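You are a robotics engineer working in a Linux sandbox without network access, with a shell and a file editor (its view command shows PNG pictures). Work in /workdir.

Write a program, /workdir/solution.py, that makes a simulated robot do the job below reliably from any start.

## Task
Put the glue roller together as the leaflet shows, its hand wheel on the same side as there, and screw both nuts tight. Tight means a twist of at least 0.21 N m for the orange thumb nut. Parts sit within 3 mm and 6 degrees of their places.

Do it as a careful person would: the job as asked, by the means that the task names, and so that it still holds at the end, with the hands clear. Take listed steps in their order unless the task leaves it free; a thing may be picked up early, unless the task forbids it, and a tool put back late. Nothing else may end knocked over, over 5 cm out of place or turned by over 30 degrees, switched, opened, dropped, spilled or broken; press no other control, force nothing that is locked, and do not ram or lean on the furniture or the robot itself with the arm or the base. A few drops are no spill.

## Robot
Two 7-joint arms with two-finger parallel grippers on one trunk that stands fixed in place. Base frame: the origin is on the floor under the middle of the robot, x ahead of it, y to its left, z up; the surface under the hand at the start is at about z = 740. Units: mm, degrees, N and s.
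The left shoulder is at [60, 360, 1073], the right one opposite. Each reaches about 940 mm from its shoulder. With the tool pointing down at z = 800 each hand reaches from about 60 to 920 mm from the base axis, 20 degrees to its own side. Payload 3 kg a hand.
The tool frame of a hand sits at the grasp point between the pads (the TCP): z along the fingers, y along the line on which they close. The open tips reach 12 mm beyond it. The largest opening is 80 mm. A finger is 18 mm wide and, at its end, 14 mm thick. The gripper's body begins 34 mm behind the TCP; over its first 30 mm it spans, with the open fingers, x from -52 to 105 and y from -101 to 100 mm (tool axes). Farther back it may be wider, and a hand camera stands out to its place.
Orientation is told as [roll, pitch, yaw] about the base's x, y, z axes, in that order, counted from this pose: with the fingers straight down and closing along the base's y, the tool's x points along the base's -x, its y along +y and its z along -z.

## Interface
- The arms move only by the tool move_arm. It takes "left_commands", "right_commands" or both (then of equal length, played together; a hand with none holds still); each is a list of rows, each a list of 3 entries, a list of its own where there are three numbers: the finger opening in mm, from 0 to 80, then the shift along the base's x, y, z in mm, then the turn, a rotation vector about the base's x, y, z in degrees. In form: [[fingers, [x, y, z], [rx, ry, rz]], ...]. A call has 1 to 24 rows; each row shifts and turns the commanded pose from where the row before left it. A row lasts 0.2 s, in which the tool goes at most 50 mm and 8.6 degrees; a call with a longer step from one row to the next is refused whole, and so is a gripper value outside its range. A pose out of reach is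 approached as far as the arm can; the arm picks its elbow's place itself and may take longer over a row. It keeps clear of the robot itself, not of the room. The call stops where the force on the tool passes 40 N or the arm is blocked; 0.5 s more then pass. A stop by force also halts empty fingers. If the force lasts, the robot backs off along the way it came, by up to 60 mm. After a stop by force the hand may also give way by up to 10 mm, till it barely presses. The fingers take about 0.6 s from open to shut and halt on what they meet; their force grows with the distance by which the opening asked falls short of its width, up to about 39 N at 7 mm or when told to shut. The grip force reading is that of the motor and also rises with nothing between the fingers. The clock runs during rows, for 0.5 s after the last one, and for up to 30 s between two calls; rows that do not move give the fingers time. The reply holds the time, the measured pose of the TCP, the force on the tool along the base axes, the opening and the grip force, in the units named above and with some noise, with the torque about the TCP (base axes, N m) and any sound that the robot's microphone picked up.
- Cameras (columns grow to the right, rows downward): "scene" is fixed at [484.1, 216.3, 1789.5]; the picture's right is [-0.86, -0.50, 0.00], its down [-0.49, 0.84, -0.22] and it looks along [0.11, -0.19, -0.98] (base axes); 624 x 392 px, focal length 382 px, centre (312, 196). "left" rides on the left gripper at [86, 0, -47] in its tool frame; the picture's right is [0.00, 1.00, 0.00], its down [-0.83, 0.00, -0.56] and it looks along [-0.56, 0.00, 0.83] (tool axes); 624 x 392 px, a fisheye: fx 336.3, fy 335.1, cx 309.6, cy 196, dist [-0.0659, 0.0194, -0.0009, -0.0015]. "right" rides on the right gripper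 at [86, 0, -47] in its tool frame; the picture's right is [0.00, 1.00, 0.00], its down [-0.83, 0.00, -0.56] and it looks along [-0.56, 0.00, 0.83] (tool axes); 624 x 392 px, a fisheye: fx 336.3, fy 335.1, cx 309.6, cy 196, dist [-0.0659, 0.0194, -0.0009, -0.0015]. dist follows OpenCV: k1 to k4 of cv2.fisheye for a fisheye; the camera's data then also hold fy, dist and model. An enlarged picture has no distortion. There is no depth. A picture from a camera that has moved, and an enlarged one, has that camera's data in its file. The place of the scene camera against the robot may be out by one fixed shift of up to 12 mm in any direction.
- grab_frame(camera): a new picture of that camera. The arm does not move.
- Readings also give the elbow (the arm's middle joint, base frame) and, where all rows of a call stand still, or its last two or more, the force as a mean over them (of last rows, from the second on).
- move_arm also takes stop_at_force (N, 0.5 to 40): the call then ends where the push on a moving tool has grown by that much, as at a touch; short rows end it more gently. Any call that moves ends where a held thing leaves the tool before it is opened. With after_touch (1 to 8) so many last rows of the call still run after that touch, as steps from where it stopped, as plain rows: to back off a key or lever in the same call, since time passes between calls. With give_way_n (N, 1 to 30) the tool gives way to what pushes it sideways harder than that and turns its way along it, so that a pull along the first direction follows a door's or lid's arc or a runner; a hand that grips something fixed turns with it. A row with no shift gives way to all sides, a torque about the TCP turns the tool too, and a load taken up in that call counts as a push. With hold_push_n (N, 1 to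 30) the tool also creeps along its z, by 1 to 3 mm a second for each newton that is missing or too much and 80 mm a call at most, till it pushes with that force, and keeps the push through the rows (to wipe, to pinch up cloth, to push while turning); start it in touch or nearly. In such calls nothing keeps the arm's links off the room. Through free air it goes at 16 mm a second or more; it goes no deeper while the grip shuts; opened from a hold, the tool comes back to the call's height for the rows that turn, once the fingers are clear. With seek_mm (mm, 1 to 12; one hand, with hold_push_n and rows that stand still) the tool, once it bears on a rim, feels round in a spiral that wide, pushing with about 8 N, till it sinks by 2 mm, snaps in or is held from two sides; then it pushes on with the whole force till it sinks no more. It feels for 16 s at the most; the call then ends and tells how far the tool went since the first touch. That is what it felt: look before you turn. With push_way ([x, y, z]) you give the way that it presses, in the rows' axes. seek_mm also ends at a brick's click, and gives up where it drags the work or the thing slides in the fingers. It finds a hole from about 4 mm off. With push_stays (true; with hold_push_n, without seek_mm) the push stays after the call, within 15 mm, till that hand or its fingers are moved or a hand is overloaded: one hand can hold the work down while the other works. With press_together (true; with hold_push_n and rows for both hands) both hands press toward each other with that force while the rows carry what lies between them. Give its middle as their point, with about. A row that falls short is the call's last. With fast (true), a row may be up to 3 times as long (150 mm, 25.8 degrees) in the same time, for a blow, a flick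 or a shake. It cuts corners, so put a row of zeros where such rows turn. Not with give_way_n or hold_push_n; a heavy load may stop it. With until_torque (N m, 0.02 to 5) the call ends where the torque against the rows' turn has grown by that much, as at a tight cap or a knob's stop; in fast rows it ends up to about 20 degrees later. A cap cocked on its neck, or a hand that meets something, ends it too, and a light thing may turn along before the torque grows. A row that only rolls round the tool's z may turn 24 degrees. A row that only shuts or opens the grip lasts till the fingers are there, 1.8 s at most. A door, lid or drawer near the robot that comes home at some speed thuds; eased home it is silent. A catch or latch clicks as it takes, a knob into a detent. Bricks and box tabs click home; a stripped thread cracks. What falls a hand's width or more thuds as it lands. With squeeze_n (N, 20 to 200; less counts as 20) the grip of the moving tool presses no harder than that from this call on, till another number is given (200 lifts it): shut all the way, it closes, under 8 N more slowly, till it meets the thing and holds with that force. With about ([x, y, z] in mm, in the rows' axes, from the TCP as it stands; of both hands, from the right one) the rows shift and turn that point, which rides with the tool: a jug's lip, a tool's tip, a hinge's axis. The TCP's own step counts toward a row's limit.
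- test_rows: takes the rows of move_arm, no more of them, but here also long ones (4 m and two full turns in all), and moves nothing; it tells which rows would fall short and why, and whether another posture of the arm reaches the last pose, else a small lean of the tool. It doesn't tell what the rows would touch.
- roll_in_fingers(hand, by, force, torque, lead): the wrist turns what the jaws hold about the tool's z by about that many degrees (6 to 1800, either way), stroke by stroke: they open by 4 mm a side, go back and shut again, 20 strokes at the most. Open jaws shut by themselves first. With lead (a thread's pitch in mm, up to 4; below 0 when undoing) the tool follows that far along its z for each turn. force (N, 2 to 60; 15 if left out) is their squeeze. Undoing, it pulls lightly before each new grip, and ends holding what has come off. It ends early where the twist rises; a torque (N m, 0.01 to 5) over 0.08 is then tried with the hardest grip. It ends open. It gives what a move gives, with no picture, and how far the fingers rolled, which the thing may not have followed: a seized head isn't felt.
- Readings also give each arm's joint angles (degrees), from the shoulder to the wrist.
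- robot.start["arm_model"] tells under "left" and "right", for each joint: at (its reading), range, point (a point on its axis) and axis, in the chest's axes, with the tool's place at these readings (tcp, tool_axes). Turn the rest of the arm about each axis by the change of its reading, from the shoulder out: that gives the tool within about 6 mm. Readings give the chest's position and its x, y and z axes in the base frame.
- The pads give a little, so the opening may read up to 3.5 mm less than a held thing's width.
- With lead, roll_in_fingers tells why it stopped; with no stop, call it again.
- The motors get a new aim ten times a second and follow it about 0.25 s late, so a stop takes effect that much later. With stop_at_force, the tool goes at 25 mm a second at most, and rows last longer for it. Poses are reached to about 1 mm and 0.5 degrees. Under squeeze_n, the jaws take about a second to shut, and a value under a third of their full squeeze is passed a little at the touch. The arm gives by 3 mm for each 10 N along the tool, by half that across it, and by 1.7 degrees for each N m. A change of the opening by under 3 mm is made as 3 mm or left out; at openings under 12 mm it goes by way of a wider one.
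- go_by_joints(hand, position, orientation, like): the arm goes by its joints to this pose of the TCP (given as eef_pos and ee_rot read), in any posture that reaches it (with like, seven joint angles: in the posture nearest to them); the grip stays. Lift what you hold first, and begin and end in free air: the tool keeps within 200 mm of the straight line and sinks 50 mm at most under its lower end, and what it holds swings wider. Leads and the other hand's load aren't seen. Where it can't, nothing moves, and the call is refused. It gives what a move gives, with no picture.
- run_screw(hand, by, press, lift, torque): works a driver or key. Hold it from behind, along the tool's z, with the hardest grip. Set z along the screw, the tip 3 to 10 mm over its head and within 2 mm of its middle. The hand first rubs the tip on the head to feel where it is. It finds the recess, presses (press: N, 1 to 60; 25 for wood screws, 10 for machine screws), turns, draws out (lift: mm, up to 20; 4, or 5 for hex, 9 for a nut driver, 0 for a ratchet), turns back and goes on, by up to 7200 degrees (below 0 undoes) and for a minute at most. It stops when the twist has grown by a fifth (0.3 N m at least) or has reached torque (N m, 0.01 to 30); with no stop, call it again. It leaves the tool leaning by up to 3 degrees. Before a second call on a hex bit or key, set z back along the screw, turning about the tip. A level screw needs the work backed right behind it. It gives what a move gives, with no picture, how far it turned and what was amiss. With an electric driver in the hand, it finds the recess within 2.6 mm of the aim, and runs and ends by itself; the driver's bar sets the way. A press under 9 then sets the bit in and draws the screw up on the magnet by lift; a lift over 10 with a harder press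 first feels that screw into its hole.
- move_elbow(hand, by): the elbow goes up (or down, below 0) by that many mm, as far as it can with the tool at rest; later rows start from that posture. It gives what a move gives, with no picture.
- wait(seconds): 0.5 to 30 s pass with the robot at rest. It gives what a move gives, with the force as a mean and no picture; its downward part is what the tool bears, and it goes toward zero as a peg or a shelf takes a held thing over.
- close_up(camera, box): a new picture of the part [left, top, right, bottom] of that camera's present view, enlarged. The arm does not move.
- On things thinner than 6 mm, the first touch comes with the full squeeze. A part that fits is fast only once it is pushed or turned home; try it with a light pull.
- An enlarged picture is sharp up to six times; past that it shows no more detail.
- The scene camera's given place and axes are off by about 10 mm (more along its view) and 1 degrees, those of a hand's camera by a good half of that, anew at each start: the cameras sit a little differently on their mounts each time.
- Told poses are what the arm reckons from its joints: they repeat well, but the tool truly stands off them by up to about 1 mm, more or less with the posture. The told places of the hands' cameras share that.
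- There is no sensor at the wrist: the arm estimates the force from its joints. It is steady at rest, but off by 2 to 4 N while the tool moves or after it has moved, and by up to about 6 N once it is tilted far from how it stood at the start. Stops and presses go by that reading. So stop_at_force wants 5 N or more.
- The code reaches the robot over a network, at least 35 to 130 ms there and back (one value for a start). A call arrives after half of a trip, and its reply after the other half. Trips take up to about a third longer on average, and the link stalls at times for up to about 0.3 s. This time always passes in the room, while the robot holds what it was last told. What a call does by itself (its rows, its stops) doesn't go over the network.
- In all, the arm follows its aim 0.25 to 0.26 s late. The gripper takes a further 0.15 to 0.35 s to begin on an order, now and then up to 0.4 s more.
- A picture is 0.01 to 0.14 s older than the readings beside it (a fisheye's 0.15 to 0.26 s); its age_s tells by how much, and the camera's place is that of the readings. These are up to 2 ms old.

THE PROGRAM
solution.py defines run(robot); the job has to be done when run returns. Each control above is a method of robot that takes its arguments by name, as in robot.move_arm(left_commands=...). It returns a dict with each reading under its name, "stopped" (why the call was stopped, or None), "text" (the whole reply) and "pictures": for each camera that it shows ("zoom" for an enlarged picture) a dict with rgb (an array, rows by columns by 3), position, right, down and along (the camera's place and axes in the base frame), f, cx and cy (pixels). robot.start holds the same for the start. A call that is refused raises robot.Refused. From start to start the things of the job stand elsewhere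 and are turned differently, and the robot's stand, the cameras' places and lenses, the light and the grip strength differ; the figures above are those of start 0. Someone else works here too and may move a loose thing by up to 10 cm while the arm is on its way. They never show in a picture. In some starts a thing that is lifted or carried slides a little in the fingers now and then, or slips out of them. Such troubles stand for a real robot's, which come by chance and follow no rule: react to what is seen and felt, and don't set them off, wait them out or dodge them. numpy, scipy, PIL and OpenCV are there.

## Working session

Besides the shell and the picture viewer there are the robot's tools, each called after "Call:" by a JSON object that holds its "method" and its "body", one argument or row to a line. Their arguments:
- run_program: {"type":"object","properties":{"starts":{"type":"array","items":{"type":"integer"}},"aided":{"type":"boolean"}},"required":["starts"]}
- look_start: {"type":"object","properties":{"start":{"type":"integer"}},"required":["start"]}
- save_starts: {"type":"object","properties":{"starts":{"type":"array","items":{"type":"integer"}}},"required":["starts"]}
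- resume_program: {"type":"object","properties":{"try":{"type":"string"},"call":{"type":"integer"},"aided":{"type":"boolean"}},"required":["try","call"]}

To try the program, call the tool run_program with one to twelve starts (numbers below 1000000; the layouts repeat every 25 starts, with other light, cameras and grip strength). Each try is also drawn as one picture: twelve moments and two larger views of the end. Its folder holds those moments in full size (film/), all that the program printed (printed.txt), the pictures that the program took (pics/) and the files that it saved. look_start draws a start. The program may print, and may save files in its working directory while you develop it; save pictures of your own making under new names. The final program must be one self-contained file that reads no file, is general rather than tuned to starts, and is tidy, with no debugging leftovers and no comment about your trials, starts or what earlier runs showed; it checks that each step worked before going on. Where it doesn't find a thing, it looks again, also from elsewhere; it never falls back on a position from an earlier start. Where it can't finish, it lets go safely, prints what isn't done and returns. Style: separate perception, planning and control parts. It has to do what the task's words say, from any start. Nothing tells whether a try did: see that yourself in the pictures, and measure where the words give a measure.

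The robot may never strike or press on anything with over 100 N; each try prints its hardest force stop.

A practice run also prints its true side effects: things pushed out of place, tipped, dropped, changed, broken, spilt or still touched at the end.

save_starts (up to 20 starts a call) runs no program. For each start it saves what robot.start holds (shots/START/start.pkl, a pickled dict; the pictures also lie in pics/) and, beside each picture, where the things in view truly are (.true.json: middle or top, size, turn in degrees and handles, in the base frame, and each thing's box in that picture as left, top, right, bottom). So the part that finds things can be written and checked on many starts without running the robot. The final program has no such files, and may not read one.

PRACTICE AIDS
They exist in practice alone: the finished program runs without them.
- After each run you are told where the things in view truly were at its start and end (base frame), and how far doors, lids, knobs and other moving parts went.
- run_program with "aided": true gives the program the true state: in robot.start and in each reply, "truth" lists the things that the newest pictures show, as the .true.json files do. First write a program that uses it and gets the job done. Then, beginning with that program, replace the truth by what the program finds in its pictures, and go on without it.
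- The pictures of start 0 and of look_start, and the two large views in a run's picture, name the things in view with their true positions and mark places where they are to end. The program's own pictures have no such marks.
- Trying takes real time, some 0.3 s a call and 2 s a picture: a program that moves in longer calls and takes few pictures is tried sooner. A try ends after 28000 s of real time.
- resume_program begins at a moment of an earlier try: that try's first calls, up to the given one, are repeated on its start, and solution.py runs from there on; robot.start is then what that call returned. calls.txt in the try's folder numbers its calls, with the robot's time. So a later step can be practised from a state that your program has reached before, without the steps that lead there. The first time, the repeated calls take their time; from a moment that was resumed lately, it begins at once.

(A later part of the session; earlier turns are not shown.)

```bash
cd /workdir && cat src/70_job.py
```

```text
# ======================================================================================
# The job
# ======================================================================================
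class Job:
    def __init__(self, robot):
        self.bench = Bench(robot)
        self.handler = Handler(self.bench)
        self.handled, self.tried = None, []
        self.steps_left = list(STEPS)

    def do(self):
        self.persist(self.bench.survey, 3)
        self.persist(self.bring_frame_near, 8)
        for step in STEPS:
            self.persist(partial(self.advance, step), 10)
            self.steps_left.remove(step)

    def withdraw(self):
        """Set down whatever is held, and take the hands away."""
        for action in (self.free_hands, *(partial(self.bench.park, arm) for arm in self.bench.arms)):
            try:
                action()
            except Setback as setback:
                print(f"Setback: {setback}.")

    def persist(self, action, tries):
        """Repeat an action till it says that it is done, putting things straight after each setback."""
        self.tried, upset = [], False
        for _ in range(tries):
            try:
                if upset:
                    self.recover()
                upset = False
                if action():
                    return
            except Setback as setback:
                print(f"Setback: {setback}.")
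                upset = True
        raise Hopeless("too many tries")

    def recover(self):
        self.free_hands()
        self.bench.forget(self.handled)
        self.handled = None
        for arm in self.bench.arms:
            self.bench.park(arm)
        if self.bench.all_of(FRAME):
            self.bench.check_frame()

    def free_hands(self):
        bench = self.bench
        for arm in bench.arms:
            arm.settle()
            if arm.load and arm.gap > 2:
                self.handler.put_down(arm, refuges(arm, bench.others()))
            elif arm.load:
                arm.load.pose, arm.load = arm.tool, None

    def arm_for(self, *kinds):
        things = self.bench.all_of(*kinds) or [self.bench.frame]
        return self.bench.nearest_arm(np.mean([thing.centre for thing in things], 0))

    def bring_frame_near(self):
        """Give the frame one pull toward the robot; True once no pull helps any more."""
        bench = self.bench
        pull = Dragging(bench.frame, bench.others(bench.frame), self.arm_for(NUT, BAR, CAP),
                        self.arm_for(STEEL, RUBBER)).plan()
        if pull:
            self.handler.drag(*pull)
        return pull is None

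    def advance(self, step):
        """Take a part to its seat or, where that can't be done in one go, to a better place; True once it is in."""
        bench, handler, things = self.bench, self.handler, self.bench.parts_for(step)
        if things[0].step:
            return step.kind is not NUT or self.finish_nut(things[0])
        grasps = wary_of(self.tried, step.kind, grasps_of(step.kind))
        plans = {thing: plan_transfer(bench.arms, grasps, lying_site(thing, bench.others(thing)),
                                      seat_site(step, bench.frame, bench.others(thing))) for thing in things}
        thing = self.handled = min(plans, key=lambda thing: plans[thing].cost if plans[thing] else np.inf)
        if plans[thing] is None:
            self.restage(thing, step)
            return False
        arm = plans[thing].arm
        self.tried.append(plans[thing].grasp)
        handler.pick_up(thing, plans[thing])
        if step.kind is NUT:
            handler.set_on_stud(arm, step)
            handler.screw_down(arm, thing, step)
            return True
        handler.put_in(arm, step)
        if bench.inspect(arm, thing, step) <= GOOD_SCORE:
            raise Setback(f"the {step.kind.name} is not to be seen at its seat")
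        return thing.step is step

    def finish_nut(self, thing):
        """Go back to a nut that is on its thread but not yet tight."""
        site = lying_site(thing, self.bench.others(thing))
        site.most_lean = 4.0
        plan = plan_transfer(self.bench.arms, grasps_of(NUT), site, site)
        if plan is None:
            raise Setback("the thumb nut is out of reach")
        self.handler.take(thing, plan.arm, plan.grasp, plan.take)
        plan.arm.load = None
        self.handler.screw_down(plan.arm, thing, thing.step)
        return True

    def restage(self, thing, step):
        bench, handler, others = self.bench, self.handler, self.bench.others(thing)
        if plan := plan_restaging(bench.arms, thing, others, bench.frame.pose @ step.seat, self.tried):
            transfer, site = plan
            self.tried.append(transfer.grasp)
            handler.pick_up(thing, transfer)
            handler.put_down(transfer.arm, [site])
        elif plan := plan_raking(bench.arms, thing, others):
            handler.rake(thing, *plan)
        else:
            raise Setback(f"there is no way to take the {thing.kind.name}")
        bench.forget(thing)


def run(robot):
    job = Job(robot)
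    try:
        job.do()
    except Exception as reason:
        print(f"Giving up: {reason}.")
    job.withdraw()
    if job.steps_left:
        print("Not done: " + ", ".join(step.kind.name for step in job.steps_left) + ".")
    else:
        print("The glue roller is put together and both nuts are tight.")
```

```bash
cd /workdir && cat src/60_handling.py
```

```text
# ======================================================================================
# Handling: taking a part, lining it up by sight, putting it in or down
# ======================================================================================
LINED_UP, LEAST_SLIP, SEATED = 0.45, 0.6, 1.7
TOUCH, SLIDING = 6.0, 14.0
THREAD_PITCH, THREAD_LENGTH = 1.0, STUD_TOP - POST_TOP - 8
SNUG, TIGHT = 0.3, 0.24
RIDE_UP = 0.7


def press_on(thing, stance):
    """How far past its place a part is lowered, so that the place bears it before the fingers open."""
    return 0.0 if stance.fall else 1.5 + 0.3 * thing.kind.weight


class Handler:
    def __init__(self, bench):
        self.bench = bench

    def take(self, thing, arm, grasp, stance):
        """Check from just above that the thing still lies there, and grip it."""
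        bench, kind, thing.pose = self.bench, thing.kind, stance.rest
        arm.set_fingers(stance.opening)
        bench.travel(arm, backed_off(stance.tool, HOVER))
        picture = arm.photograph(thing.centre, kind.shape.radius + 20)
        match = best_fit(kind, [thing.pose], picture, ON_TABLE if kind.stands else NEARLY, bench.others(thing),
                         (1.5, 4))
        tool = stance.tool
        if match.seen > 0.2:
            if match.score < GOOD_SCORE:
                raise Setback(f"the {kind.name} is not where it was")
            place = on_table(match.pose) if kind.stands else Obstacles(bench.others(thing)).rested(kind, match.pose)
            tool, thing.pose = place @ inverse(thing.pose) @ tool, place
        arm.aim = picture.tool
        if not (arm.feel_to(backed_off(tool, 25)) and arm.feel_to(backed_off(tool, 4)) and arm.feel_to(tool, 1.5, 7)):
            if difference(arm.tool, tool)[0] > 2.5:
                arm.feel_to(backed_off(arm.aim, HOVER))
                raise Setback(f"the fingers met something on their way to the {kind.name}")
            arm.follow([backed_off(arm.tool, 0.8)])
        arm.set_fingers(0)
        arm.load, arm.origin = thing, thing.pose
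        arm.grasp = Grasp(inverse(thing.pose) @ arm.tool, max(arm.gap, 8) if grasp.rough else grasp.width)
        if not arm.holds():
            self.let_go(arm, stance.opening)
            raise Setback(f"the fingers did not close on the {kind.name}")

    def pick_up(self, thing, transfer):
        arm = transfer.arm
        self.take(thing, arm, transfer.grasp, transfer.take)
        start = arm.tool
        try:
            if not (arm.follow([shift(z=6) @ arm.aim], 2) and arm.follow([shift(z=HOVER - 6) @ arm.aim], 10)):
                raise Setback(f"the {thing.kind.name} did not come up")
            if not transfer.grasp.rough:
                self.see_load(arm, arm.photograph(apply(arm.tool, 15 * EZ), thing.kind.shape.radius + 25))
        except Setback:
            if arm.gap > 2:
                arm.feel_to(start, 4, TOUCH)
                self.let_go(arm, min(arm.gap + 8, transfer.take.opening))
            raise

    def see_load(self, arm, picture, least_slip=0.0):
        """Note how the part sits between the pads, where it may have slid or swung."""
        thing, blockers = arm.load, self.bench.others()
        arm.check_hold()
        spread = np.r_[2.0, 2.0, 2.0, np.where(np.abs(arm.grasp.tool[:3, 1]) > 0.7, 3.0, 0.25)]
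        in_hand = inverse(arm.grasp.squared().tool)
        match = best_fit(thing.kind, [picture.tool @ in_hand], picture, spread, blockers)
        if match.score < FAIR_SCORE:
            slips = itertools.product((0, -5, 5), (0, 5, 10), (0, -10, 10, -22, 22))
            starts = [picture.tool @ shift(x, 0, z) @ turn(EY, angle) @ in_hand for x, z, angle in slips]
            match = best_fit(thing.kind, [match.pose] + starts, picture, spread, blockers, (2.0,))
        if match.score < GOOD_SCORE:
            raise Setback(f"the {thing.kind.name} is not in the fingers as it should be")
        thing.pose = picture.tool @ inverse(arm.grasp.tool)
        if picture.apparent_move(thing.solids.corners, thing.pose, match.pose) > least_slip:
            thing.pose, arm.grasp = match.pose, Grasp(inverse(match.pose) @ picture.tool, arm.grasp.width)

    def misfit(self, arm, wanted):
        """The move that would bring the held part to the wanted pose in the frame."""
        picture = arm.photograph(apply(arm.tool, 25 * EZ), 75)
        self.see_load(arm, picture, LEAST_SLIP)
        return self.bench.see_frame(picture, [arm.load]) @ wanted @ inverse(arm.load.pose)

    def line_up(self, arm, step):
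        """Bring the held part over its seat, correcting by sight; give the stance and the way left to go."""
        bench, thing, planned = self.bench, arm.load, None
        for count in range(7):
            if planned is None or max(difference(planned.tool, arm.grasp.tool) / np.array([1.5, 3])) > 1:
                planned, stance = arm.grasp, plan_leaving(arm, arm.grasp, seat_site(step, bench.frame, bench.others()))
                if stance is None:
                    raise Setback(f"the {thing.kind.name} can't go in as it is held")
                entry = inverse(bench.frame.pose) @ shift(z=step.entry) @ stance.rest
                bench.travel(arm, raised(shift(z=step.entry) @ stance.rest @ planned.tool, arm.bodies()))
                move = self.misfit(arm, entry)
                continue
            goal = move @ arm.aim
            if not arm.follow([shift(z=max(arm.aim[2, 3] - goal[2, 3], 0)) @ goal], 5) or not arm.feel_to(goal):
                raise Setback(f"the {thing.kind.name} met something above its place")
            move = self.misfit(arm, entry)
            corners = apply(thing.pose, thing.solids.corners)
            lower = corners[corners[:, 2] < corners[:, 2].min() + 8]
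            misses = (apply(move, lower) - lower) @ bench.frame.pose[:3, :2]
            miss = max(np.abs(misses).max() / (1 + thing.kind.shape.radius // 40), 0.7 * abs(misses[:, 0].mean()))
            if miss < LINED_UP + 0.06 * count:
                return stance, thing.pose[2, 3] - (move @ thing.pose)[2, 3] + step.entry - stance.fall
        raise Setback(f"the {thing.kind.name} could not be lined up")

    def lower(self, arm, depth, beyond, force=TOUCH, aside=np.zeros(3)):
        """Sink by that much and a little more, slowly at both ends; give how much of the depth is left."""
        start, level, end = arm.aim, arm.tool[2, 3] - depth, depth + beyond
        in_slot = max(force, SLIDING) if depth > 30 else force
        for until, step, limit in ((min(end, 7), 1.0, force), (depth - 3, 4.0, in_slot), (end, 1.0, in_slot)):
            goal = pose(aside * (until > 7) - until * EZ) @ start
            if goal[2, 3] < arm.aim[2, 3] - 0.2 and not arm.feel_to(goal, step, limit):
                break
        else:
            if not beyond and arm.tool[2, 3] > level + 1:
                arm.feel_to(shift(z=level - arm.tool[2, 3]) @ arm.aim, 1.0, force)
        return arm.tool[2, 3] - level

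    def let_go(self, arm, opening):
        arm.set_fingers(opening)
        arm.load = None
        if not arm.feel_to(backed_off(arm.aim, HOVER)):
            raise Setback("the fingers caught on their way out")

    def put_in(self, arm, step):
        """Lower the held part onto its seat; where it sticks, draw it back and line it up anew."""
        thing = arm.load
        for count in range(4):
            stance, depth = self.line_up(arm, step)
            start, aside = arm.tool, (1 + count / 2) * step.aside * self.bench.frame.pose[:3, 0]
            left = self.lower(arm, depth, press_on(thing, stance), TOUCH + 1 + 2.5 * count, aside)
            if SEATED < left < 6:
                left -= arm.feel_for_seat()
            arm.check_hold()
            if left < SEATED:
                self.let_go(arm, stance.opening)
                thing.pose = stance.rest
                return
            arm.feel_to(start, 3, 20)
        raise Setback(f"the {thing.kind.name} sticks on its way in")

    def set_on_stud(self, arm, step):
        _, depth = self.line_up(arm, step)
        if np.linalg.norm(arm.grasp.tool[:2, 3]) > 1.5:
            raise Setback("the thumb nut is not in the middle of the fingers")
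        if abs(self.lower(arm, depth, 0.0) - THREAD_LENGTH + 0.5) > 1.8 or not arm.holds():
            raise Setback("the thumb nut did not come to rest on its stud")

    def screw_down(self, arm, thing, step):
        """Turn a nut that stands on its stud, between the fingers, till it is down on the bar and tight."""
        by = 450.0
        for _ in range(8):
            arm.screw(by=by, lead=THREAD_PITCH, torque=SNUG)
            arm.load = None
            height = self.centre_on_nut(arm, thing, step)
            for _ in range(2 * (height < 1.3)):
                if (twist := self.tighten(arm, thing)) > TIGHT:
                    print(f"A thumb nut is tight: it bore {twist:.2f} N m.")
                    return self.let_go(arm, arm.opening)
            by = min(360 * max(height + 0.7, 0.5) / THREAD_PITCH, 1800)
        raise Setback("the thumb nut does not get tight")

    def tighten(self, arm, thing):
        """Turn a nut with the hardest grip till the pads, having lain flat on it, ride up its knurls.
        Give the twist that this took, or 0 if the nut turned freely all the way."""
        start, opening = arm.aim, arm.opening
        stroke = plan_stroke(arm, Obstacles(self.bench.others(thing)))
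        if not (stroke and arm.follow(stroke[:1])):
            raise Setback("the hand has no room to turn the thumb nut")
        arm.set_fingers(0)
        first_gap, gaps, loaded, ridden_up = arm.gap, [], [], False
        while len(gaps) + 1 < len(stroke) and not ridden_up and arm.follow([stroke[len(gaps) + 1]]):
            gaps.append(arm.gap)
            loaded.append(arm.moment[2])
            ridden_up = min(gaps) < first_gap + 0.1 and arm.gap > min(gaps) + RIDE_UP
        arm.set_fingers(opening)
        idle = []
        for tool in stroke[:len(gaps)][:-5:-1]:
            arm.follow([tool])
            idle.append(arm.moment[2])
        arm.follow([start])
        return np.mean(loaded[-4:]) - np.mean(idle) if ridden_up else 0.0

    def centre_on_nut(self, arm, thing, step):
        """Bring the open fingers squarely round a nut on its stud; give its height over the bar."""
        picture = arm.photograph(apply(arm.tool, 20 * EZ), 65)
        seat = self.bench.see_frame(picture) @ step.seat
        match = fit_at_seat(step, seat, picture, self.bench.others(thing))
        if match.score < GOOD_SCORE or not sits_at(NUT, match.pose, seat):
            thing.step = None
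            raise Setback("the thumb nut is not on its stud")
        thing.pose, thing.step, arm.aim = match.pose, step, picture.tool
        height = match.pose[2, 3] - seat[2, 3]
        level = align(picture.tool[:3, 2], -EZ) @ picture.tool
        arm.follow([pose(apply(seat, (0, 0, height + arm.grasp.tool[2, 3])), level[:3, :3])], 3)
        return height

    def put_down(self, arm, sites):
        """Set the held part down on the first of these sites that allows it."""
        thing = arm.load
        for site in sites:
            stance = plan_leaving(arm, arm.grasp, site)
            if stance and plan_route(arm, site.obstacles, shift(z=15) @ stance.tool):
                break
        else:
            raise Setback(f"there is no room to put the {thing.kind.name} down")
        self.bench.travel(arm, shift(z=15) @ stance.tool)
        arm.check_hold()
        self.lower(arm, 15.0, press_on(thing, stance))
        thing.pose = stance.rest
        self.let_go(arm, stance.opening)

    def rake(self, thing, arm, tool, move):
        """Press the shut fingers lightly on a part and draw it along."""
        arm.set_fingers(0)
        self.bench.travel(arm, shift(z=15) @ tool)
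        self.lower(arm, 15.0, 2.0)
        arm.follow([pose(move) @ arm.aim], 4, stop_at_force=20)
        thing.pose = pose(move) @ thing.pose
        arm.feel_to(shift(z=HOVER) @ arm.aim)

    def drag(self, arm, grasp, stance, poses):
        frame = self.bench.frame
        self.take(frame, arm, grasp, stance)
        arm.load, start = None, arm.aim
        way = [pose(start[:3, 3] - (poses[0] @ grasp.tool)[:3, 3]) @ place @ grasp.tool for place in poses[1:]]
        arm.follow(way, 5.0, stop_at_force=32)
        self.bench.set_frame(arm.tool @ inverse(arm.grasp.tool))
        self.let_go(arm, stance.opening)
        self.bench.measure_frame(arm, 3)
```

```bash
cd /workdir && cat src/50_survey.py src/40_control.py
```

```text
# ======================================================================================
# The bench: what is known to be where, and the looks that keep that true
# ======================================================================================
WORK_AREA = np.array([(490.0, -570.0), (990.0, 570.0)])
PARTS = [step.kind for step in STEPS]
BOARDS = (ROLLER_BOARD, BEARING_BOARD)
MOST_ODDNESS = 2.0


def oddness(patch, kind):
    """How unlike that kind of part a patch is: 0 at best, inf for the wrong colour. Glare may leave
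    only a sliver of orange, so its size tells less."""
    sides = np.sort(kind.shape.solids.high - kind.shape.solids.low)
    usual = sides[1] * sides[2] * (0.6 if kind.rolls else 0.9)
    if patch.colour == kind.colour or {patch.colour, kind.colour} == {"gold", "orange"}:
        weight = 0.55 if patch.colour == "orange" else 1.0
        return weight * abs(np.log(patch.area / usual)) + (patch.colour != kind.colour)
    return np.inf


class Bench:
    def __init__(self, robot):
        self.arms = [Arm(robot, "left"), Arm(robot, "right")]
        self.things = []
        self.overviews = []
        self.survey_eyes = {}
        self.last_seen = {}

    def all_of(self, *kinds):
        return [thing for thing in self.things if thing.kind in kinds]

    @property
    def frame(self):
        return self.all_of(FRAME)[0]

    def others(self, *left_out):
        held = [arm.load for arm in self.arms]
        return [thing for thing in self.things if thing not in left_out and thing not in held]

    def nearest_arm(self, point):
        return nearest(self.arms, point)

    def missing(self):
        return [kind for kind in dict.fromkeys(PARTS) if len(self.all_of(kind)) < PARTS.count(kind)]

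    def forget(self, thing):
        """Take a part's place as unknown, so that it will be looked for."""
        if thing in self.things and not thing.step:
            self.things.remove(thing)
            self.last_seen[thing.kind] = thing.centre

    def parts_for(self, step):
        """The part that is at a step's seat, or else the loose ones of its kind."""
        if step.kind in self.missing():
            self.seek(step)
        things = self.all_of(step.kind)
        things = [thing for thing in things if thing.step is step] or [thing for thing in things if not thing.step]
        if not things:
            raise Hopeless(f"the {step.kind.name} is nowhere to be seen")
        return things

    def seek(self, step):
        """Look for a missing part: at its seat if it got that far, round its last place, then all over."""
        kind, seat, areas = step.kind, self.frame.pose @ step.seat, [WORK_AREA] * 4
        if kind in self.last_seen:
            spot = np.clip(self.last_seen[kind][:2], WORK_AREA[0] + 80, WORK_AREA[1] - 80)
            areas = [(spot - 135, spot + 135)] * 2 + areas
            if np.linalg.norm(spot - apply(seat, kind.shape.centre)[:2]) < 25:
                thing = Thing(kind, seat)
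                if self.inspect(self.nearest_arm(spot), thing, step) > FAIR_SCORE:
                    self.things.append(thing)
        for area in areas:
            if kind in self.missing():
                self.identify([patch for arm in sorted(self.arms, key=self.is_parked)
                               for patch in self.patches_in(self.look_over(arm, *area))])

    def set_frame(self, place):
        move = on_table(place) @ inverse(self.frame.pose)
        for thing in self.things:
            if thing.step or thing.kind is FRAME:
                thing.pose = move @ thing.pose

    @staticmethod
    def rest_pose(arm):
        x, y, _ = arm.kinematics.shoulder
        return shift(x + 390, y + 160 * np.sign(y), TABLE_TOP + 310) @ DOWN

    def is_parked(self, arm):
        return difference(arm.aim, self.rest_pose(arm))[0] < 20

    def park(self, arm):
        """Take a hand out of the way; if no route is found, straight up and from there by the joints."""
        rest = self.rest_pose(arm)
        if self.is_parked(arm):
            return
        if plan_route(arm, Obstacles(self.others()), rest):
            self._travel(arm, rest)
        elif not arm.follow([shift(z=max(rest[2, 3] - arm.aim[2, 3], 0)) @ arm.aim], 25):
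            raise Setback(f"the {arm.side} hand could not rise")
        if arm.wound_up or not self.is_parked(arm):
            arm.unwind_to(rest)

    def travel(self, arm, goal):
        """Bring the tool to the goal, with the other arm out of the way."""
        for other in self.arms:
            if other is not arm:
                self.park(other)
        self._travel(arm, goal)

    def _travel(self, arm, goal):
        arm.aim = arm.tool
        way = plan_route(arm, Obstacles(self.others()), goal)
        if way is None:
            raise Setback("no free way leads there")
        arrived = arm.follow(way, 35.0)
        failure = arm.stopped or "out of reach"
        arm.raise_elbow()
        if not arrived:
            raise Setback(f"the {arm.side} arm was stopped on its way: {failure}")
        if difference(arm.aim, goal)[0] > 0.5 and not arm.feel_to(goal):
            raise Setback(f"the {arm.side} hand met something on its way down")

    def go_and_see(self, arm, point, radius, distance, drawback, blockers=()):
        """Go where the camera sees round the point; False if there is no such place."""
        obstacles = Obstacles(self.others())
        tool = plan_view(arm, obstacles, Obstacles(blockers), point, 0.5 * radius, distance, drawback)
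        if tool is None:
            tool = plan_view(arm, obstacles, Obstacles([]), point, 0.2 * radius, distance, drawback)
        if tool is not None:
            self.travel(arm, tool)
        return tool is not None

    def first_look(self, *kinds):
        """Find the leaflet or the frame, with the hand higher than anything on the table."""
        found = {}
        for (ahead, aside), arm in itertools.product(((560, 70), (500, 200), (620, 0)), self.arms):
            side = np.sign(arm.kinematics.shoulder[1])
            self.travel(arm, shift(ahead, side * aside, TABLE_TOP + 320) @ turn(EZ, -side * aside / 8)
                        @ turn(EY, -20) @ DOWN)
            picture = arm.photograph(np.array([830, 0, TABLE_TOP + 20]), 290)
            reds = sorted(colour_patches(picture, ["red"], height=TABLE_TOP + 30), key=lambda patch: -patch.area)
            places = {FRAME: [seed for red in reds[:2] for seed in grid(red.centre[:2] - 72, red.centre[:2] + 72, 48)],
                      LEAFLET: grid((800, -300), (1150, 300), 36)}
            for kind in kinds:
                if places[kind] and kind not in found:
                    match = search(kind, places[kind], [picture], 24, blockers=[Thing(*item) for item in found.items()])
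                    if match.score > GOOD_SCORE and match.seen > 0.3:
                        found[kind] = on_table(match.pose)
                        self.overviews = [picture] if kind is LEAFLET else self.overviews
            if len(found) == len(kinds):
                return found
        raise Setback(f"the {' or the '.join(kind.name for kind in kinds)} is not to be seen")

    def measure_frame(self, arm, count):
        """Look at the frame from several sides, which also tells how the camera sits on the hand."""
        pictures, sightings, blockers = [], [], self.others(self.frame)
        views = itertools.cycle([((0, -18, 50), 135, 320), ((-45, 0, 85), 90, 175), ((45, 0, 85), 90, 175)])
        for spot, radius, distance in itertools.islice(views, count):
            point = apply(self.frame.pose, spot)
            eyes = [picture.eye for picture in pictures]
            if self.go_and_see(arm, point, 0.7 * radius, distance, partial(sameness, point, eyes)):
                picture = arm.photograph(point, radius)
                match = search(FRAME, [self.frame.centre], [picture], 18, blockers=blockers)
                if match.score > GOOD_SCORE and same_pose(FRAME, match.pose, self.frame.pose, 45, 15):
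                    pictures.append(picture)
                    sightings.append(match.pose)
        match = calibrate(pictures, sightings, blockers) if len(pictures) > 1 else None
        if match is None or match.score <= GOOD_SCORE:
            raise Setback("the frame is not where it was")
        self.set_frame(match.pose)
        if not arm.camera.cast.any():
            arm.camera.cast = colour_cast(pictures, self.frame, blockers)

    def check_frame(self):
        """Make sure of the frame's place, and find it anew if it has been moved."""
        try:
            self.measure_frame(self.nearest_arm(self.frame.centre), 3)
        except Setback:
            self.set_frame(self.first_look(FRAME)[FRAME])
            self.measure_frame(self.nearest_arm(self.frame.centre), 3)

    def see_frame(self, picture, blockers=()):
        """The frame's pose as this picture shows it or, if too little of it shows, as last seen."""
        match = best_fit(FRAME, [self.frame.pose], picture, ON_TABLE, self.others(self.frame) + list(blockers), (1, 4))
        if match.seen > 0.1 and match.score > GOOD_SCORE:
            self.set_frame(match.pose)
            return match.pose
        if match.seen > 0.3:
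            raise Setback("the frame is not where it was")
        return self.frame.pose

    def inspect(self, arm, thing, step):
        """Look for a part at its seat or on the way in, and note where it is; give the score of the fit."""
        kind, others = thing.kind, self.others(thing)
        if not self.go_and_see(arm, thing.centre, 0, 230, partial(hidden_share, thing, Obstacles(others))):
            raise Setback(f"the {kind.name} can't be looked at")
        picture = arm.photograph(thing.centre, kind.shape.radius + 45)
        seat = self.see_frame(picture) @ step.seat
        match = fit_at_seat(step, seat, picture, others)
        if match.score > GOOD_SCORE:
            thing.pose = slid_over(kind, match.pose, seat, picture.eye)
            if sits_at(kind, thing.pose, seat):
                thing.step, thing.pose = step, thing.pose if kind is NUT else self.frame.pose @ step.seat
        return match.score

    def photograph_patch(self, arm, patch, waiting, count, distance, earlier=()):
        """Get that many pictures of a patch, and on the way of the waiting ones that show well."""
        tall = self.all_of(FRAME, LEAFLET) if patch.colour else []
        while len(patch.pictures) < count:
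            eyes = list(earlier) + [picture.eye for picture in patch.pictures]
            drawback = partial(sameness, patch.centre, eyes)
            if not self.go_and_see(arm, patch.centre, patch.radius, distance, drawback, tall):
                return
            eye = (arm.tool @ arm.camera.mount)[:3, 3]
            for other in [patch] + waiting:
                sight = eye - other.centre
                if other is patch or (
                        len(other.pictures) < count and np.linalg.norm(sight) < 1.35 * distance
                        and angle_between(sight, EZ) < 52
                        and all(angle_between(sight, picture.eye - other.centre) > 28 for picture in other.pictures)
                        and in_sight(arm, arm.tool, other.centre, 0.7 * other.radius, Obstacles(tall))):
                    other.pictures.append(arm.photograph(other.centre, other.radius))

    def look_over(self, arm, low, high):
        """Photograph this arm's share of a rectangle of the table, tile by tile, from a new side each time."""
        tiles = [Patch(None, np.r_[middle, TABLE_TOP + 10], 0, 165) for middle in grid(low, high, 270)
                 if self.nearest_arm(middle) is arm]
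        for k, tile in enumerate(tiles):
            eyes = self.survey_eyes.setdefault(tuple(np.round(tile.centre / 100)), [])
            self.photograph_patch(arm, tile, [] if eyes else tiles[k + 1:], 1, 320, eyes)
            eyes += [picture.eye for picture in tile.pictures]
        return [tile for tile in tiles if tile.pictures]

    def find_furniture(self, arm, pictures):
        leaflet = self.all_of(LEAFLET)[0]
        self.overviews += pictures
        match = search(LEAFLET, [leaflet.centre], self.overviews, 24, blockers=self.others(leaflet))
        if match.score > GOOD_SCORE:
            leaflet.pose = on_table(match.pose)
        if all(self.nearest_arm(board.centre) is not arm for board in self.all_of(*BOARDS)):
            seeds = [seed for seed in grid(WORK_AREA[0] + 90, WORK_AREA[1] - 90, 60) if self.nearest_arm(seed) is arm]
            matches = {kind: search(kind, seeds, pictures, 30) for kind in BOARDS if not self.all_of(kind)}
            kind = max(matches, key=lambda kind: matches[kind].score + 0.12 * (kind is ROLLER_BOARD), default=None)
            if kind and matches[kind].score > 0.35:
                self.things.append(Thing(kind, on_table(matches[kind].pose)))

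    def patches_in(self, tiles):
        colours = sorted({kind.colour for kind in PARTS})
        return [patch for tile in tiles for patch in colour_patches(tile.pictures[0], colours, self.others())
                if np.abs(patch.centre - tile.centre).max() < tile.radius
                and (patch.centre[:2] > WORK_AREA[0]).all() and (patch.centre[:2] < WORK_AREA[1]).all()]

    def explained(self, patch):
        return any(thing.solids.distance(apply(inverse(thing.pose), patch.centre[None]))[0] < 10
                   or np.linalg.norm(thing.centre - patch.centre) < 18
                   for thing in self.all_of(*PARTS) if thing in self.others())

    def survey(self):
        self.things = [Thing(*item) for item in self.first_look(FRAME, LEAFLET).items()]
        for again in (False, True):
            patches = []
            for arm in self.arms if self.missing() else ():
                if not again:
                    self.measure_frame(arm, 6)
                if tiles := self.look_over(arm, *WORK_AREA):
                    self.find_furniture(arm, [tile.pictures[0] for tile in tiles])
                    patches += self.patches_in(tiles)
            self.identify(patches)
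        return True

    def identify(self, found):
        """Find out which missing parts the patches are, the likeliest ones first."""
        patches = []
        for patch in sorted(found, key=lambda patch: -patch.area):
            if not any(other.colour == patch.colour and np.linalg.norm(other.centre - patch.centre) < 20
                       for other in patches):
                patch.radius = 1.15 * patch.radius + 30
                patches.append(patch)

        def least_oddness(patch):
            return min([oddness(patch, kind) for kind in self.missing()], default=np.inf)

        doubtful = []
        for limit, arm in itertools.product((0.7, MOST_ODDNESS), sorted(self.arms, key=self.is_parked)):
            while mine := sorted([patch for patch in patches if least_oddness(patch) < limit
                                  and self.nearest_arm(patch.centre) is arm and not self.explained(patch)],
                                 key=lambda patch: (-len(patch.pictures), least_oddness(patch))):
                patches.remove(mine[0])
                self.photograph_patch(arm, mine[0], mine[1:], 2, 290)
                doubtful += self.recognise(arm, mine[0])
                mine[0].pictures.clear()
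        for _, thing in sorted(doubtful, key=lambda guess: -guess[0]):
            if thing.kind in self.missing() and Obstacles(self.others()).admit(thing.kind, thing.pose):
                self.things.append(thing)

    def recognise(self, arm, patch):
        """Note the missing part that a patch turns out to be. If that is in doubt even after a second look,
        give the guesses with their merits instead."""
        kinds = [kind for kind in self.missing() if oddness(patch, kind) < MOST_ODDNESS]
        obstacles, guesses = Obstacles(self.others()), []
        for second_look in (False, True):
            if len(patch.pictures) < 2:
                break
            matches = {kind: search(kind, [patch.centre], patch.pictures, 56 if kind.rolls else 24,
                                    (0, 7, 14) if kind.rolls else (0, BOARD_THICKNESS), self.others(),
                                    partial(obstacles.bear, kind))
                       for kind in kinds}
            kinds = sorted((kind for kind in kinds if matches[kind].score > 0.35 and matches[kind].tint > 0.15),
                           key=lambda kind: -matches[kind].score)
            for kind in kinds:
                match = matches[kind]
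                merit = match.score - 0.16 * (not obstacles.bear(kind, match.pose))
                thing = Thing(kind, obstacles.rested(kind, match.pose))
                if match.seen > 0.6 and merit > SURE_SCORE:
                    self.things.append(thing)
                    return []
                if match.seen > 0.3 and merit > FAIR_SCORE:
                    guesses.append((merit, thing))
            if not kinds or second_look:
                break
            eyes = [picture.eye for picture in patch.pictures]
            centre = apply(matches[kinds[0]].pose, kinds[0].shape.centre)
            patch = Patch(patch.colour, centre, patch.area, kinds[0].shape.radius + 25)
            self.photograph_patch(arm, patch, [], 2, 250, eyes)
        return guesses


# ======================================================================================
# Control: one arm's moves, grip and pictures
# ======================================================================================
class Setback(Exception):
    """A step did not work out; it may be tried again after a new look."""


class Hopeless(Exception):
    """The job can't be finished."""


class Arm:
    """Keeps the pose that the arm was last told (aim), what it reads, and what it holds."""

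    def __init__(self, robot, side):
        self.robot, self.side = robot, side
        start = robot.start
        chest = pose(start["chest position"], np.array(start["chest axes"]).T)
        self.kinematics = Kinematics(start["arm_model"][side], chest)
        self.read(start)
        self.aim, self.opening, self.first_joints = self.tool, min(self.gap, FULL_OPENING), self.joints
        self.camera = Camera(start["pictures"][side], self.tool)
        self.load, self.grasp, self.origin = None, None, None

    def read(self, reply):
        def value(name):
            return np.array(reply[f"{self.side}_{name}"], float)

        rotation = Rotation.from_euler("xyz", value("ee_rot"), degrees=True).as_matrix()
        self.tool = pose(value("eef_pos"), rotation) @ DOWN
        self.gap, self.force, self.moment = float(value("finger_gap")), value("contact_force"), value("moment")
        self.joints = value("joint angles")
        self.stopped, self.report, self.steady = reply["stopped"], reply["text"], False

    @property
    def hand(self):
        return hand_solids(round(self.gap), round(self.gap))

    @property
    def wound_up(self):
        return abs(self.joints[2]) > 40

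    def bodies(self):
        return [(self.hand, np.eye(4))] + ([(self.load.solids, inverse(self.grasp.tool))] if self.load else [])

    def _call(self, control, **arguments):
        try:
            self.read(getattr(self.robot, control)(**arguments))
        except self.robot.Refused as refusal:
            raise Setback(f"{control} was refused: {refusal}") from refusal

    def _send(self, rows, **options):
        """Play rows; False if the arm stopped or fell short."""
        self._call("move_arm", **{f"{self.side}_commands": rows}, **options)
        return not self.stopped and "out of reach" not in self.report

    def follow(self, way, step=45.0, **options):
        """Go through these poses in rows of at most `step` mm; False if the arm did not get there."""
        rows = []
        for goal in way:
            start = self.aim
            distance, angle = difference(start, goal)
            count = int(max(distance / step, angle / 8.3)) + 1
            for share in np.arange(1, count + 1) / count:
                between = blend(start, goal, share)
                move = (between[:3, 3] - self.aim[:3, 3]).round(1)
                spin = rotation_vector(between @ inverse(self.aim))
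                rows.append([self.opening, move.tolist(), spin.tolist()])
                self.aim = pose(self.aim[:3, 3] + move, between[:3, :3])
        for first in range(0, len(rows), 24):
            if not self._send(rows[first:first + 24], **options):
                self.aim = self.tool
                return False
        return True

    def feel_to(self, goal, step=5.0, force=12.0):
        """Go there slowly; False at a touch. The force is only estimated, so a stop counts if it comes twice."""
        return any(self.follow([goal], step, stop_at_force=float(force)) for _ in range(2))

    def feel_for_seat(self):
        """With the held part on a rim: circle, pressing lightly, till it slips in; give how far it sank."""
        level = self.tool[2, 3]
        self._send([[self.opening, [0, 0, 0], [0, 0, 0]]] * 3, hold_push_n=8.0, seek_mm=3.0, push_way=[0, 0, -1])
        self.aim = self.tool
        return level - self.tool[2, 3]

    def set_fingers(self, opening):
        self.opening = float(np.clip(opening, 0, FULL_OPENING))
        self._send([[self.opening, [0, 0, 0], [0, 0, 0]]])

    def holds(self):
        return self.load is not None and -4.5 < self.gap - self.grasp.width < 3

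    def check_hold(self):
        if not self.holds():
            raise Setback(f"the {self.load.kind.name} is no longer held as it was")

    def screw(self, **options):
        self._call("roll_in_fingers", hand=self.side, **options)
        self.aim, self.opening = self.tool, min(self.gap, FULL_OPENING)

    def raise_elbow(self):
        """The elbow drifts aside from move to move, and the plans count on it being up."""
        if abs(self.joints[2]) > 15:
            self._call("move_elbow", hand=self.side, by=200)

    def unwind_to(self, goal):
        """In free air: go there by the joints, into a posture like the first one."""
        angles = Rotation.from_matrix((goal @ DOWN)[:3, :3]).as_euler("xyz", degrees=True)
        self._call("go_by_joints", hand=self.side, position=goal[:3, 3].tolist(), orientation=angles.tolist(),
                   like=self.first_joints.tolist())
        self.aim = self.tool

    def settle(self):
        if not self.steady:
            self.read(self.robot.wait(seconds=0.5))
            self.steady = True

    def photograph(self, point, radius):
        """An enlarged picture of what lies within the radius round a point."""
        self.settle()
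        view = self.tool @ self.camera.mount @ self.camera.correction
        seen = apply(inverse(view), point)
        middle = np.clip(self.camera.pixels(seen), 30, PICTURE_SIZE - 30)
        half = max(50.0, self.camera.focal[0] * np.arctan(radius / np.linalg.norm(seen)))
        box = np.r_[np.maximum(middle - half, 0), np.minimum(middle + half, PICTURE_SIZE)]
        shot = self.robot.close_up(camera=self.side, box=box.astype(int).tolist())["pictures"]["zoom"]
        self.camera.note(shot, self.tool)
        return Picture(shot, self.camera, self.hand)
```

```bash
cd /workdir && cat src/32_grasps.py
```

```text
# ======================================================================================
# Planning: a grasp that suits both the place where a part lies and the place where it goes
# ======================================================================================
PAD = np.array([(x, 0, z) for x in np.arange(-8.5, 9) for z in np.arange(-4.5, FINGER_TIP)])
CAMERA_PLACE = np.array([86.0, 0.0, -47.0])
HOVER = 40.0
AMPLE_ROOM = 5.0
NEAR_EDGE = 545.0
EASY_REACH, FULL_REACH = 750.0, 815.0


@dataclass(eq=False)
class Grasp:
    """The tool's pose in the part's frame, the part's width there, and a cost for how unsure the hold is."""
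    tool: np.ndarray
    width: float
    cost: float = 0.0
    rough: bool = False

    def squared(self):
        """The same grasp with the pads flat on the part's faces, as they are once they press."""
        across, point = self.tool[:3, 1], self.tool[:3, 3]
        return Grasp(pose(point) @ align(across, np.round(across)) @ pose(-point) @ self.tool, self.width)


@dataclass(eq=False)
class Site:
    """The poses that a part has or may get, their costs, and what the hand has to allow for there."""
    poses: np.ndarray
    obstacles: Obstacles
    spares: tuple
    costs: np.ndarray = 0.0
    falls: tuple = (0.0,)
    most_lean: float = 65.0
    least_room: float = 1.2


@dataclass(eq=False)
class Stance:
    """How the hand takes a part or lets it go: the part's resting pose, and the fingers' opening."""
    cost: float
    tool: np.ndarray
    rest: np.ndarray
    opening: float
    fall: float


@dataclass(eq=False)
class Transfer:
    cost: float
    arm: "Arm"
    grasp: Grasp
    take: Stance
    leave: Stance


@lru_cache(maxsize=None)
def grasps_of(kind):
    grasps = []
    for grip in kind.grips:
        flips = (1,) if any(apply(twin, grip.axis) @ grip.axis < -0.99 for twin in kind.twins) else (1, -1)
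        boxes = np.array(grip.boxes, float)
        low, high = boxes[:, 0].min(0), boxes[:, 1].max(0)
        width = (high - low) @ grip.axis
        hand = hand_solids(width + 4, width + 4)
        for angle, offset, bite, flip in itertools.product(grip.angles, grip.offsets, grip.bites, flips):
            along, across = apply(turn(grip.axis, angle), -EX if grip.axis[2] else -EZ), flip * grip.axis
            through = (low + high) / 2 + offset * np.cross(grip.axis, along)
            slanted = np.abs(along) > 1e-6
            entry = ((np.where(along > 0, low, high) - through)[slanted] / along[slanted]).max()
            tool = pose(through + (entry + bite - FINGER_TIP) * along,
                        np.array([np.cross(across, along), across, along]).T)
            pad = apply(tool, PAD)
            within = (pad[:, None] >= boxes[:, 0]) & (pad[:, None] <= boxes[:, 1]) | (grip.axis > 0)
            contact = pad[within.all(2).any(1)]
            cloud = apply(inverse(tool), kind.shape.solids.cloud)
            from_camera = np.linalg.norm(cloud - CAMERA_PLACE, axis=1).min()
            if len(contact) >= 30 and hand.clearance(cloud, 2) > 1 and (from_camera > 20 or kind.stands):
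                lever = np.cross(contact.mean(0) - kind.balance * EX, EZ) @ grip.axis
                grasps.append(Grasp(tool, width, 150 / len(contact) + (kind.weight * lever / 60) ** 2
                                    + abs(offset) / 40 + (25 / from_camera) ** 2))
    return grasps


def rough_grasps(thing):
    """Grasps from any side, to which a small part turns itself: for fishing it out of a tight spot."""
    corners, grasps = apply(thing.pose, thing.solids.corners) - thing.centre, []
    for yaw, lean, bite in itertools.product(range(0, 360, 10), range(-48, 49, 12), (6, 10, 15)):
        tool = turn(EZ, yaw) @ turn(EY, lean) @ DOWN
        across, up = corners @ tool[:3, 1], corners[:, 2]
        tips = max(up.max() - bite, up.min() + 1.5) - apply(tool, PAD)[:, 2].min()
        tool[:3, 3] = thing.centre + (across.min() + across.max()) / 2 * tool[:3, 1] + tips * EZ
        if np.ptp(across) < FULL_OPENING - 7:
            grasps.append(Grasp(inverse(thing.pose) @ tool, np.ptp(across), np.ptp(across) / 8 + 15 / bite, True))
    return grasps


def wary_of(tried, kind, grasps):
    """The grasps, made dearer the more of the tried ones came from the same side."""
    tools = np.array(kind.twins) @ np.reshape([grasp.tool for grasp in tried], (-1, 1, 4, 4))

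    def repeats(grasp):
        along, across = (tools[..., :3, axis] @ grasp.tool[:3, axis] for axis in (2, 1))
        return ((along > 0.97) & (np.abs(across) > 0.97)).any(1).sum()

    return [replace(grasp, cost=grasp.cost + repeats(grasp) ** 2) for grasp in grasps]


def backed_off(tool, by):
    """The pose that far back, on the steepest line that runs along the pads."""
    across = tool[:3, 1]
    return pose(by * unit(EZ - across[2] * across)) @ tool


def rough_costs(arm, site, grasps):
    """For each grasp and each of a site's poses: what the arm's posture and the hand's lean cost."""
    tools = site.poses[None] @ np.array([grasp.tool for grasp in grasps])[:, None]
    leans = np.degrees(np.arccos(np.clip(-tools[..., 2, 2], -1, 1)))
    costs, able = np.full(leans.shape, np.inf), leans < site.most_lean
    heights = tools[able][:, 2] @ np.insert(hand_solids(0, 0).corners, 3, 1, axis=1).T
    able[able] = heights.min(1, initial=np.inf) > TABLE_TOP
    costs[able] = arm.kinematics.postures(tools[able]).cost + (leans[able] / 30) ** 2
    return costs + site.costs


def best_stance(arm, site, grasp, rough, bound=np.inf):
    """The cheapest way, under the bound, for the hand to come to or leave a site with this grasp."""
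    def hand(spare):
        return hand_solids(round(grasp.width), round(min(grasp.width + spare, FULL_OPENING)))

    extras = sorted((fall / 12 + 8 / spare, fall, spare) for fall in site.falls for spare in site.spares)
    best = None
    for k in np.argsort(rough)[:14]:
        lowest_tool = site.poses[k] @ grasp.tool
        if rough[k] + extras[0][0] >= bound or site.obstacles.room(
                hand(min(site.spares)), shift(z=max(site.falls)) @ lowest_tool, 2) < site.least_room:
            continue
        for extra, fall, spare in extras:
            if rough[k] + extra < bound:
                tool, bodies = shift(z=fall) @ lowest_tool, [(hand(spare), np.eye(4))]
                way = [tool, backed_off(tool, 12), backed_off(tool, HOVER), raised(backed_off(tool, HOVER), bodies)]
                room = site.obstacles.way_room(arm.kinematics, way, bodies, AMPLE_ROOM)
                cost = rough[k] + extra + 4 / room - 4 / AMPLE_ROOM if room >= site.least_room else np.inf
                if cost < bound:
                    best, bound = Stance(cost, tool, site.poses[k], min(grasp.width + spare, FULL_OPENING), fall), cost
    return best


def plan_leaving(arm, grasp, target):
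    """How to leave a part that is held already; it seldom sits quite as planned, so the limits are wider."""
    site = replace(target, least_room=0.4, most_lean=1.15 * target.most_lean)
    return best_stance(arm, site, grasp, rough_costs(arm, site, [grasp])[0])


def plan_transfer(arms, grasps, source, target):
    """The best arm and grasp to take a part from one site to another, or None."""
    options = []
    for arm in arms if grasps else ():
        here, there = rough_costs(arm, source, grasps), rough_costs(arm, target, grasps)
        options += [(grasp.cost + a.min() + b.min(), arm, grasp, a, b) for grasp, a, b in zip(grasps, here, there)]
    best, bound = None, np.inf
    for floor, arm, grasp, here, there in sorted(options, key=lambda option: option[0]):
        if floor + 1 >= bound:
            break
        take = best_stance(arm, source, grasp, here, bound - grasp.cost - there.min())
        leave = take and best_stance(arm, target, grasp, there, bound - grasp.cost - take.cost)
        if leave:
            best = Transfer(grasp.cost + take.cost + leave.cost, arm, grasp, take, leave)
            bound = 0.95 * best.cost
    return best


def plan_stroke(arm, obstacles):
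    """Poses for a clockwise turn of the hand, in small steps, that passes through its present pose."""
    for back in (50, 75, 25, 100, 0):
        stroke = [arm.aim @ turn(EZ, angle - back) for angle in range(0, 105, 5)]
        if obstacles.way_room(arm.kinematics, stroke[::2], [(hand_solids(28, 44), np.eye(4))], 2) > 0:
            return stroke
    return None


def lying_site(thing, others):
    return Site(thing.pose @ np.array(thing.kind.twins), Obstacles(others), (18, 12, 7))


def seat_site(step, frame, others):
    return Site(frame.pose @ step.seat @ np.array(step.kind.twins), Obstacles(others), (10, 6),
                falls=tuple(np.unique(np.linspace(0, step.fall, 7))), most_lean=4.0 if step.kind is NUT else 50.0)


class Relief:
    """The table from above: how high things stand on it."""
    CELL, LOW, HIGH = 2.0, np.array([400.0, -700.0]), np.array([1200.0, 700.0])

    def __init__(self, things):
        self.heights = np.zeros(((self.HIGH - self.LOW) / self.CELL).astype(int), np.float32)
        bodies = [apply(thing.pose, body) for thing in things for body in thing.solids.bodies]
        for body in sorted(bodies, key=lambda body: body[:, 2].max()):
            outline = cv2.convexHull(np.stack(self.cells(body)[::-1], -1))
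            cv2.fillConvexPoly(self.heights, outline, float(body[:, 2].max() - TABLE_TOP))
        self.heights[:int((NEAR_EDGE - self.LOW[0]) / self.CELL)] = -1

    def keep_between(self, things):
        """Trust the table's top only between these things, which stand on it."""
        corners = np.vstack([apply(thing.pose, thing.solids.corners) for thing in things])
        between = cv2.fillConvexPoly(np.zeros(self.heights.shape, np.uint8),
                                     cv2.convexHull(np.stack(self.cells(corners)[::-1], -1)), 1)
        self.heights[between == 0] = -1

    def cells(self, points):
        index = np.clip(np.round((points[..., :2] - self.LOW) / self.CELL), 0, np.array(self.heights.shape) - 1)
        return tuple(np.moveaxis(index.astype(np.int32), -1, 0))

    def margins(self, free):
        """For each cell, the distance to the nearest one that is not free."""
        return self.CELL * cv2.distanceTransform(free.astype(np.uint8), cv2.DIST_L2, 5)


def free_spots(radius, others, shoulders):
    """A few level places with room for that radius, within reach of those shoulders, and the cost of each."""
    relief = Relief(others)
    relief.keep_between([other for other in others if other.kind.stands])
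    spots = np.array([(*spot, TABLE_TOP) for spot in grid((NEAR_EDGE, -500), (860, 500), 12)])
    cells, costs = relief.cells(spots), np.full(len(spots), np.inf)
    for level in (0, BOARD_THICKNESS):
        spare = relief.margins(np.abs(relief.heights - level) < 0.5)[cells] - 0.8 * radius
        spots[spare > 0, 2], costs[spare > 0] = TABLE_TOP + level, 8 / spare[spare > 0]
    for height, wanted in ((12, 45), (60, 110)):
        costs += 3 * np.maximum(1 - (relief.margins(relief.heights < height)[cells] - radius) / wanted, 0)
    for shoulder in shoulders:
        costs += np.maximum(np.linalg.norm(spots[:, :2] - shoulder[:2], axis=1) - 720, 0) / 12
    chosen = []
    for k in np.argsort(costs)[:np.isfinite(costs).sum()]:
        if len(chosen) < 6 and all(np.linalg.norm(spots[k] - spots[other]) > 55 for other in chosen):
            chosen.append(k)
    return [(spots[k], costs[k]) for k in chosen]


def ways_to_rest(kind):
    """Groups of turns, best first: upright, tipped so that the part rights itself, on a side, or nearly so."""
    def tipped(place, share):
        size = np.ptp(apply(place, kind.shape.solids.corners), axis=0)
        tips = share * np.degrees(np.arctan2(size[:2], size[2]))
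        return [turn(axis, side * tip) @ place for axis, tip in zip((EY, EX), tips) for side in (-1, 1)]

    level = np.eye(4)
    if kind.rolls:
        return [[level]]
    sides = [align(up, EZ) for up in (EX, -EX, EY, -EY) if np.abs(up) @ kind.shape.solids.high < 31]
    return [[level], tipped(level, 0.45), tipped(level, 0.8), sides,
            [place for side in sides for place in tipped(side, 0.5)]]


def resting_sites(kind, groups, others, shoulders, falls=(0.0, 3.0)):
    """For each group of turns, the free places where a part may be put down like that."""
    shape, obstacles = kind.shape, Obstacles(others)
    spots = free_spots(min(shape.radius, 62), others, shoulders)
    for turns in groups:
        poses, costs = [], []
        for (spot, cost), tilt, yaw in itertools.product(spots, turns, range(0, 360, 30)):
            place = turn(EZ, yaw) @ pose(rotation=tilt[:3, :3]) @ pose(-shape.centre)
            place = pose(spot - EZ * apply(place, shape.solids.corners)[:, 2].min()) @ place
            if not kind.rolls or obstacles.room(shape.solids, shift(z=8) @ place, 8) > 7:
                poses.append(place)
                costs.append(cost)
        if poses:
            yield Site(np.array(poses), obstacles, (10, 6), np.array(costs), falls)


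def plan_restaging(arms, thing, others, seat, tried):
    """A transfer that turns a part toward upright, else one that brings it to a freer place; and its site.
    If the nearer arm hardly reaches the part's seat, that place is one from which the other can take over."""
    kind, source = thing.kind, lying_site(thing, others)
    shoulders = [nearest(arms, thing.centre).kinematics.shoulder]
    if np.linalg.norm(seat[:2, 3] - shoulders[0][:2]) > FULL_REACH - 25:
        shoulders.append(nearest(arms, seat[:3, 3]).kinematics.shoulder)
    options = [(grasps_of(kind), ways_to_rest(kind) + [[thing.pose]]), (rough_grasps(thing), [[thing.pose]])]
    for grasps, groups in options:
        for site in resting_sites(kind, groups, others, shoulders):
            if transfer := plan_transfer(arms, wary_of(tried, kind, grasps), source, site):
                return transfer, site
    return None


def ways_into_the_open(thing, obstacles, shoulder):
    """Level moves that take a part away from tall things, or nearer to the arm, best first."""
    relief = Relief(obstacles.things)
    margins = relief.margins((relief.heights >= 0) & (relief.heights < 12))

    def merit(move):
        spot = thing.centre + move
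        return min(margins[relief.cells(spot)], 80) - max(np.linalg.norm((spot - shoulder)[:2]) - EASY_REACH, 0)

    def room(move):
        return obstacles.firm.room(thing.solids, pose(move + 3 * EZ) @ thing.pose, 2)

    least, present, moves = room(np.zeros(3)) - 1, merit(np.zeros(3)), []
    for x, y in circle((0, 0), 10, 24):
        moves += itertools.takewhile(lambda move: room(move) > least, np.arange(1, 9)[:, None] * (x, y, 0))
    return sorted((move for move in moves if merit(move) > present + 5), key=merit, reverse=True)


def plan_raking(arms, thing, others):
    """An arm, the pose in which its shut fingers press on a part, and the move that draws the part out."""
    obstacles, bodies = Obstacles(others), [(hand_solids(0, 0), np.eye(4))]
    top = np.r_[thing.centre[:2], apply(thing.pose, thing.solids.corners)[:, 2].max()]
    stances = []
    for lean, yaw, arm in itertools.product((0, -15, 15, -30, 30, -42, 42, -52, 52), range(0, 360, 15), arms):
        tool = pose(top) @ turn(EZ, yaw) @ turn(EY, lean) @ DOWN @ shift(9 * np.sign(lean), 0, -FINGER_TIP)
        way = [shift(z=-2) @ tool, shift(z=15) @ tool, raised(tool, bodies)]
        if obstacles.way_room(arm.kinematics, way, bodies, 3) > 2:
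            stances.append((arm, tool))
    moves = ways_into_the_open(thing, obstacles, nearest(arms, thing.centre).kinematics.shoulder)
    for move, (arm, tool) in itertools.product(moves[:40], stances[:25]):
        way = [pose(share * move - 2 * EZ) @ tool for share in (1, 0.75, 0.5, 0.25)]
        if obstacles.way_room(arm.kinematics, [raised(way[0], bodies)] + way, bodies, 3) > 2:
            return arm, tool, move
    return None


def refuges(arm, others):
    """Sites for getting rid of a held part, best first; a roller goes back to where it lay."""
    kind, shoulders = arm.load.kind, [arm.kinematics.shoulder]
    origin = [Site(arm.origin @ np.array(kind.twins), Obstacles(others), (10, 6), falls=(0.0, 3.0))]
    yield from origin * kind.rolls
    yield from resting_sites(kind, ways_to_rest(kind), others, shoulders)
    yield from origin
    yield from resting_sites(kind, [[DOWN @ inverse(arm.grasp.tool)]], others, shoulders, (0.0, 4.0, 8.0, 16.0))
```

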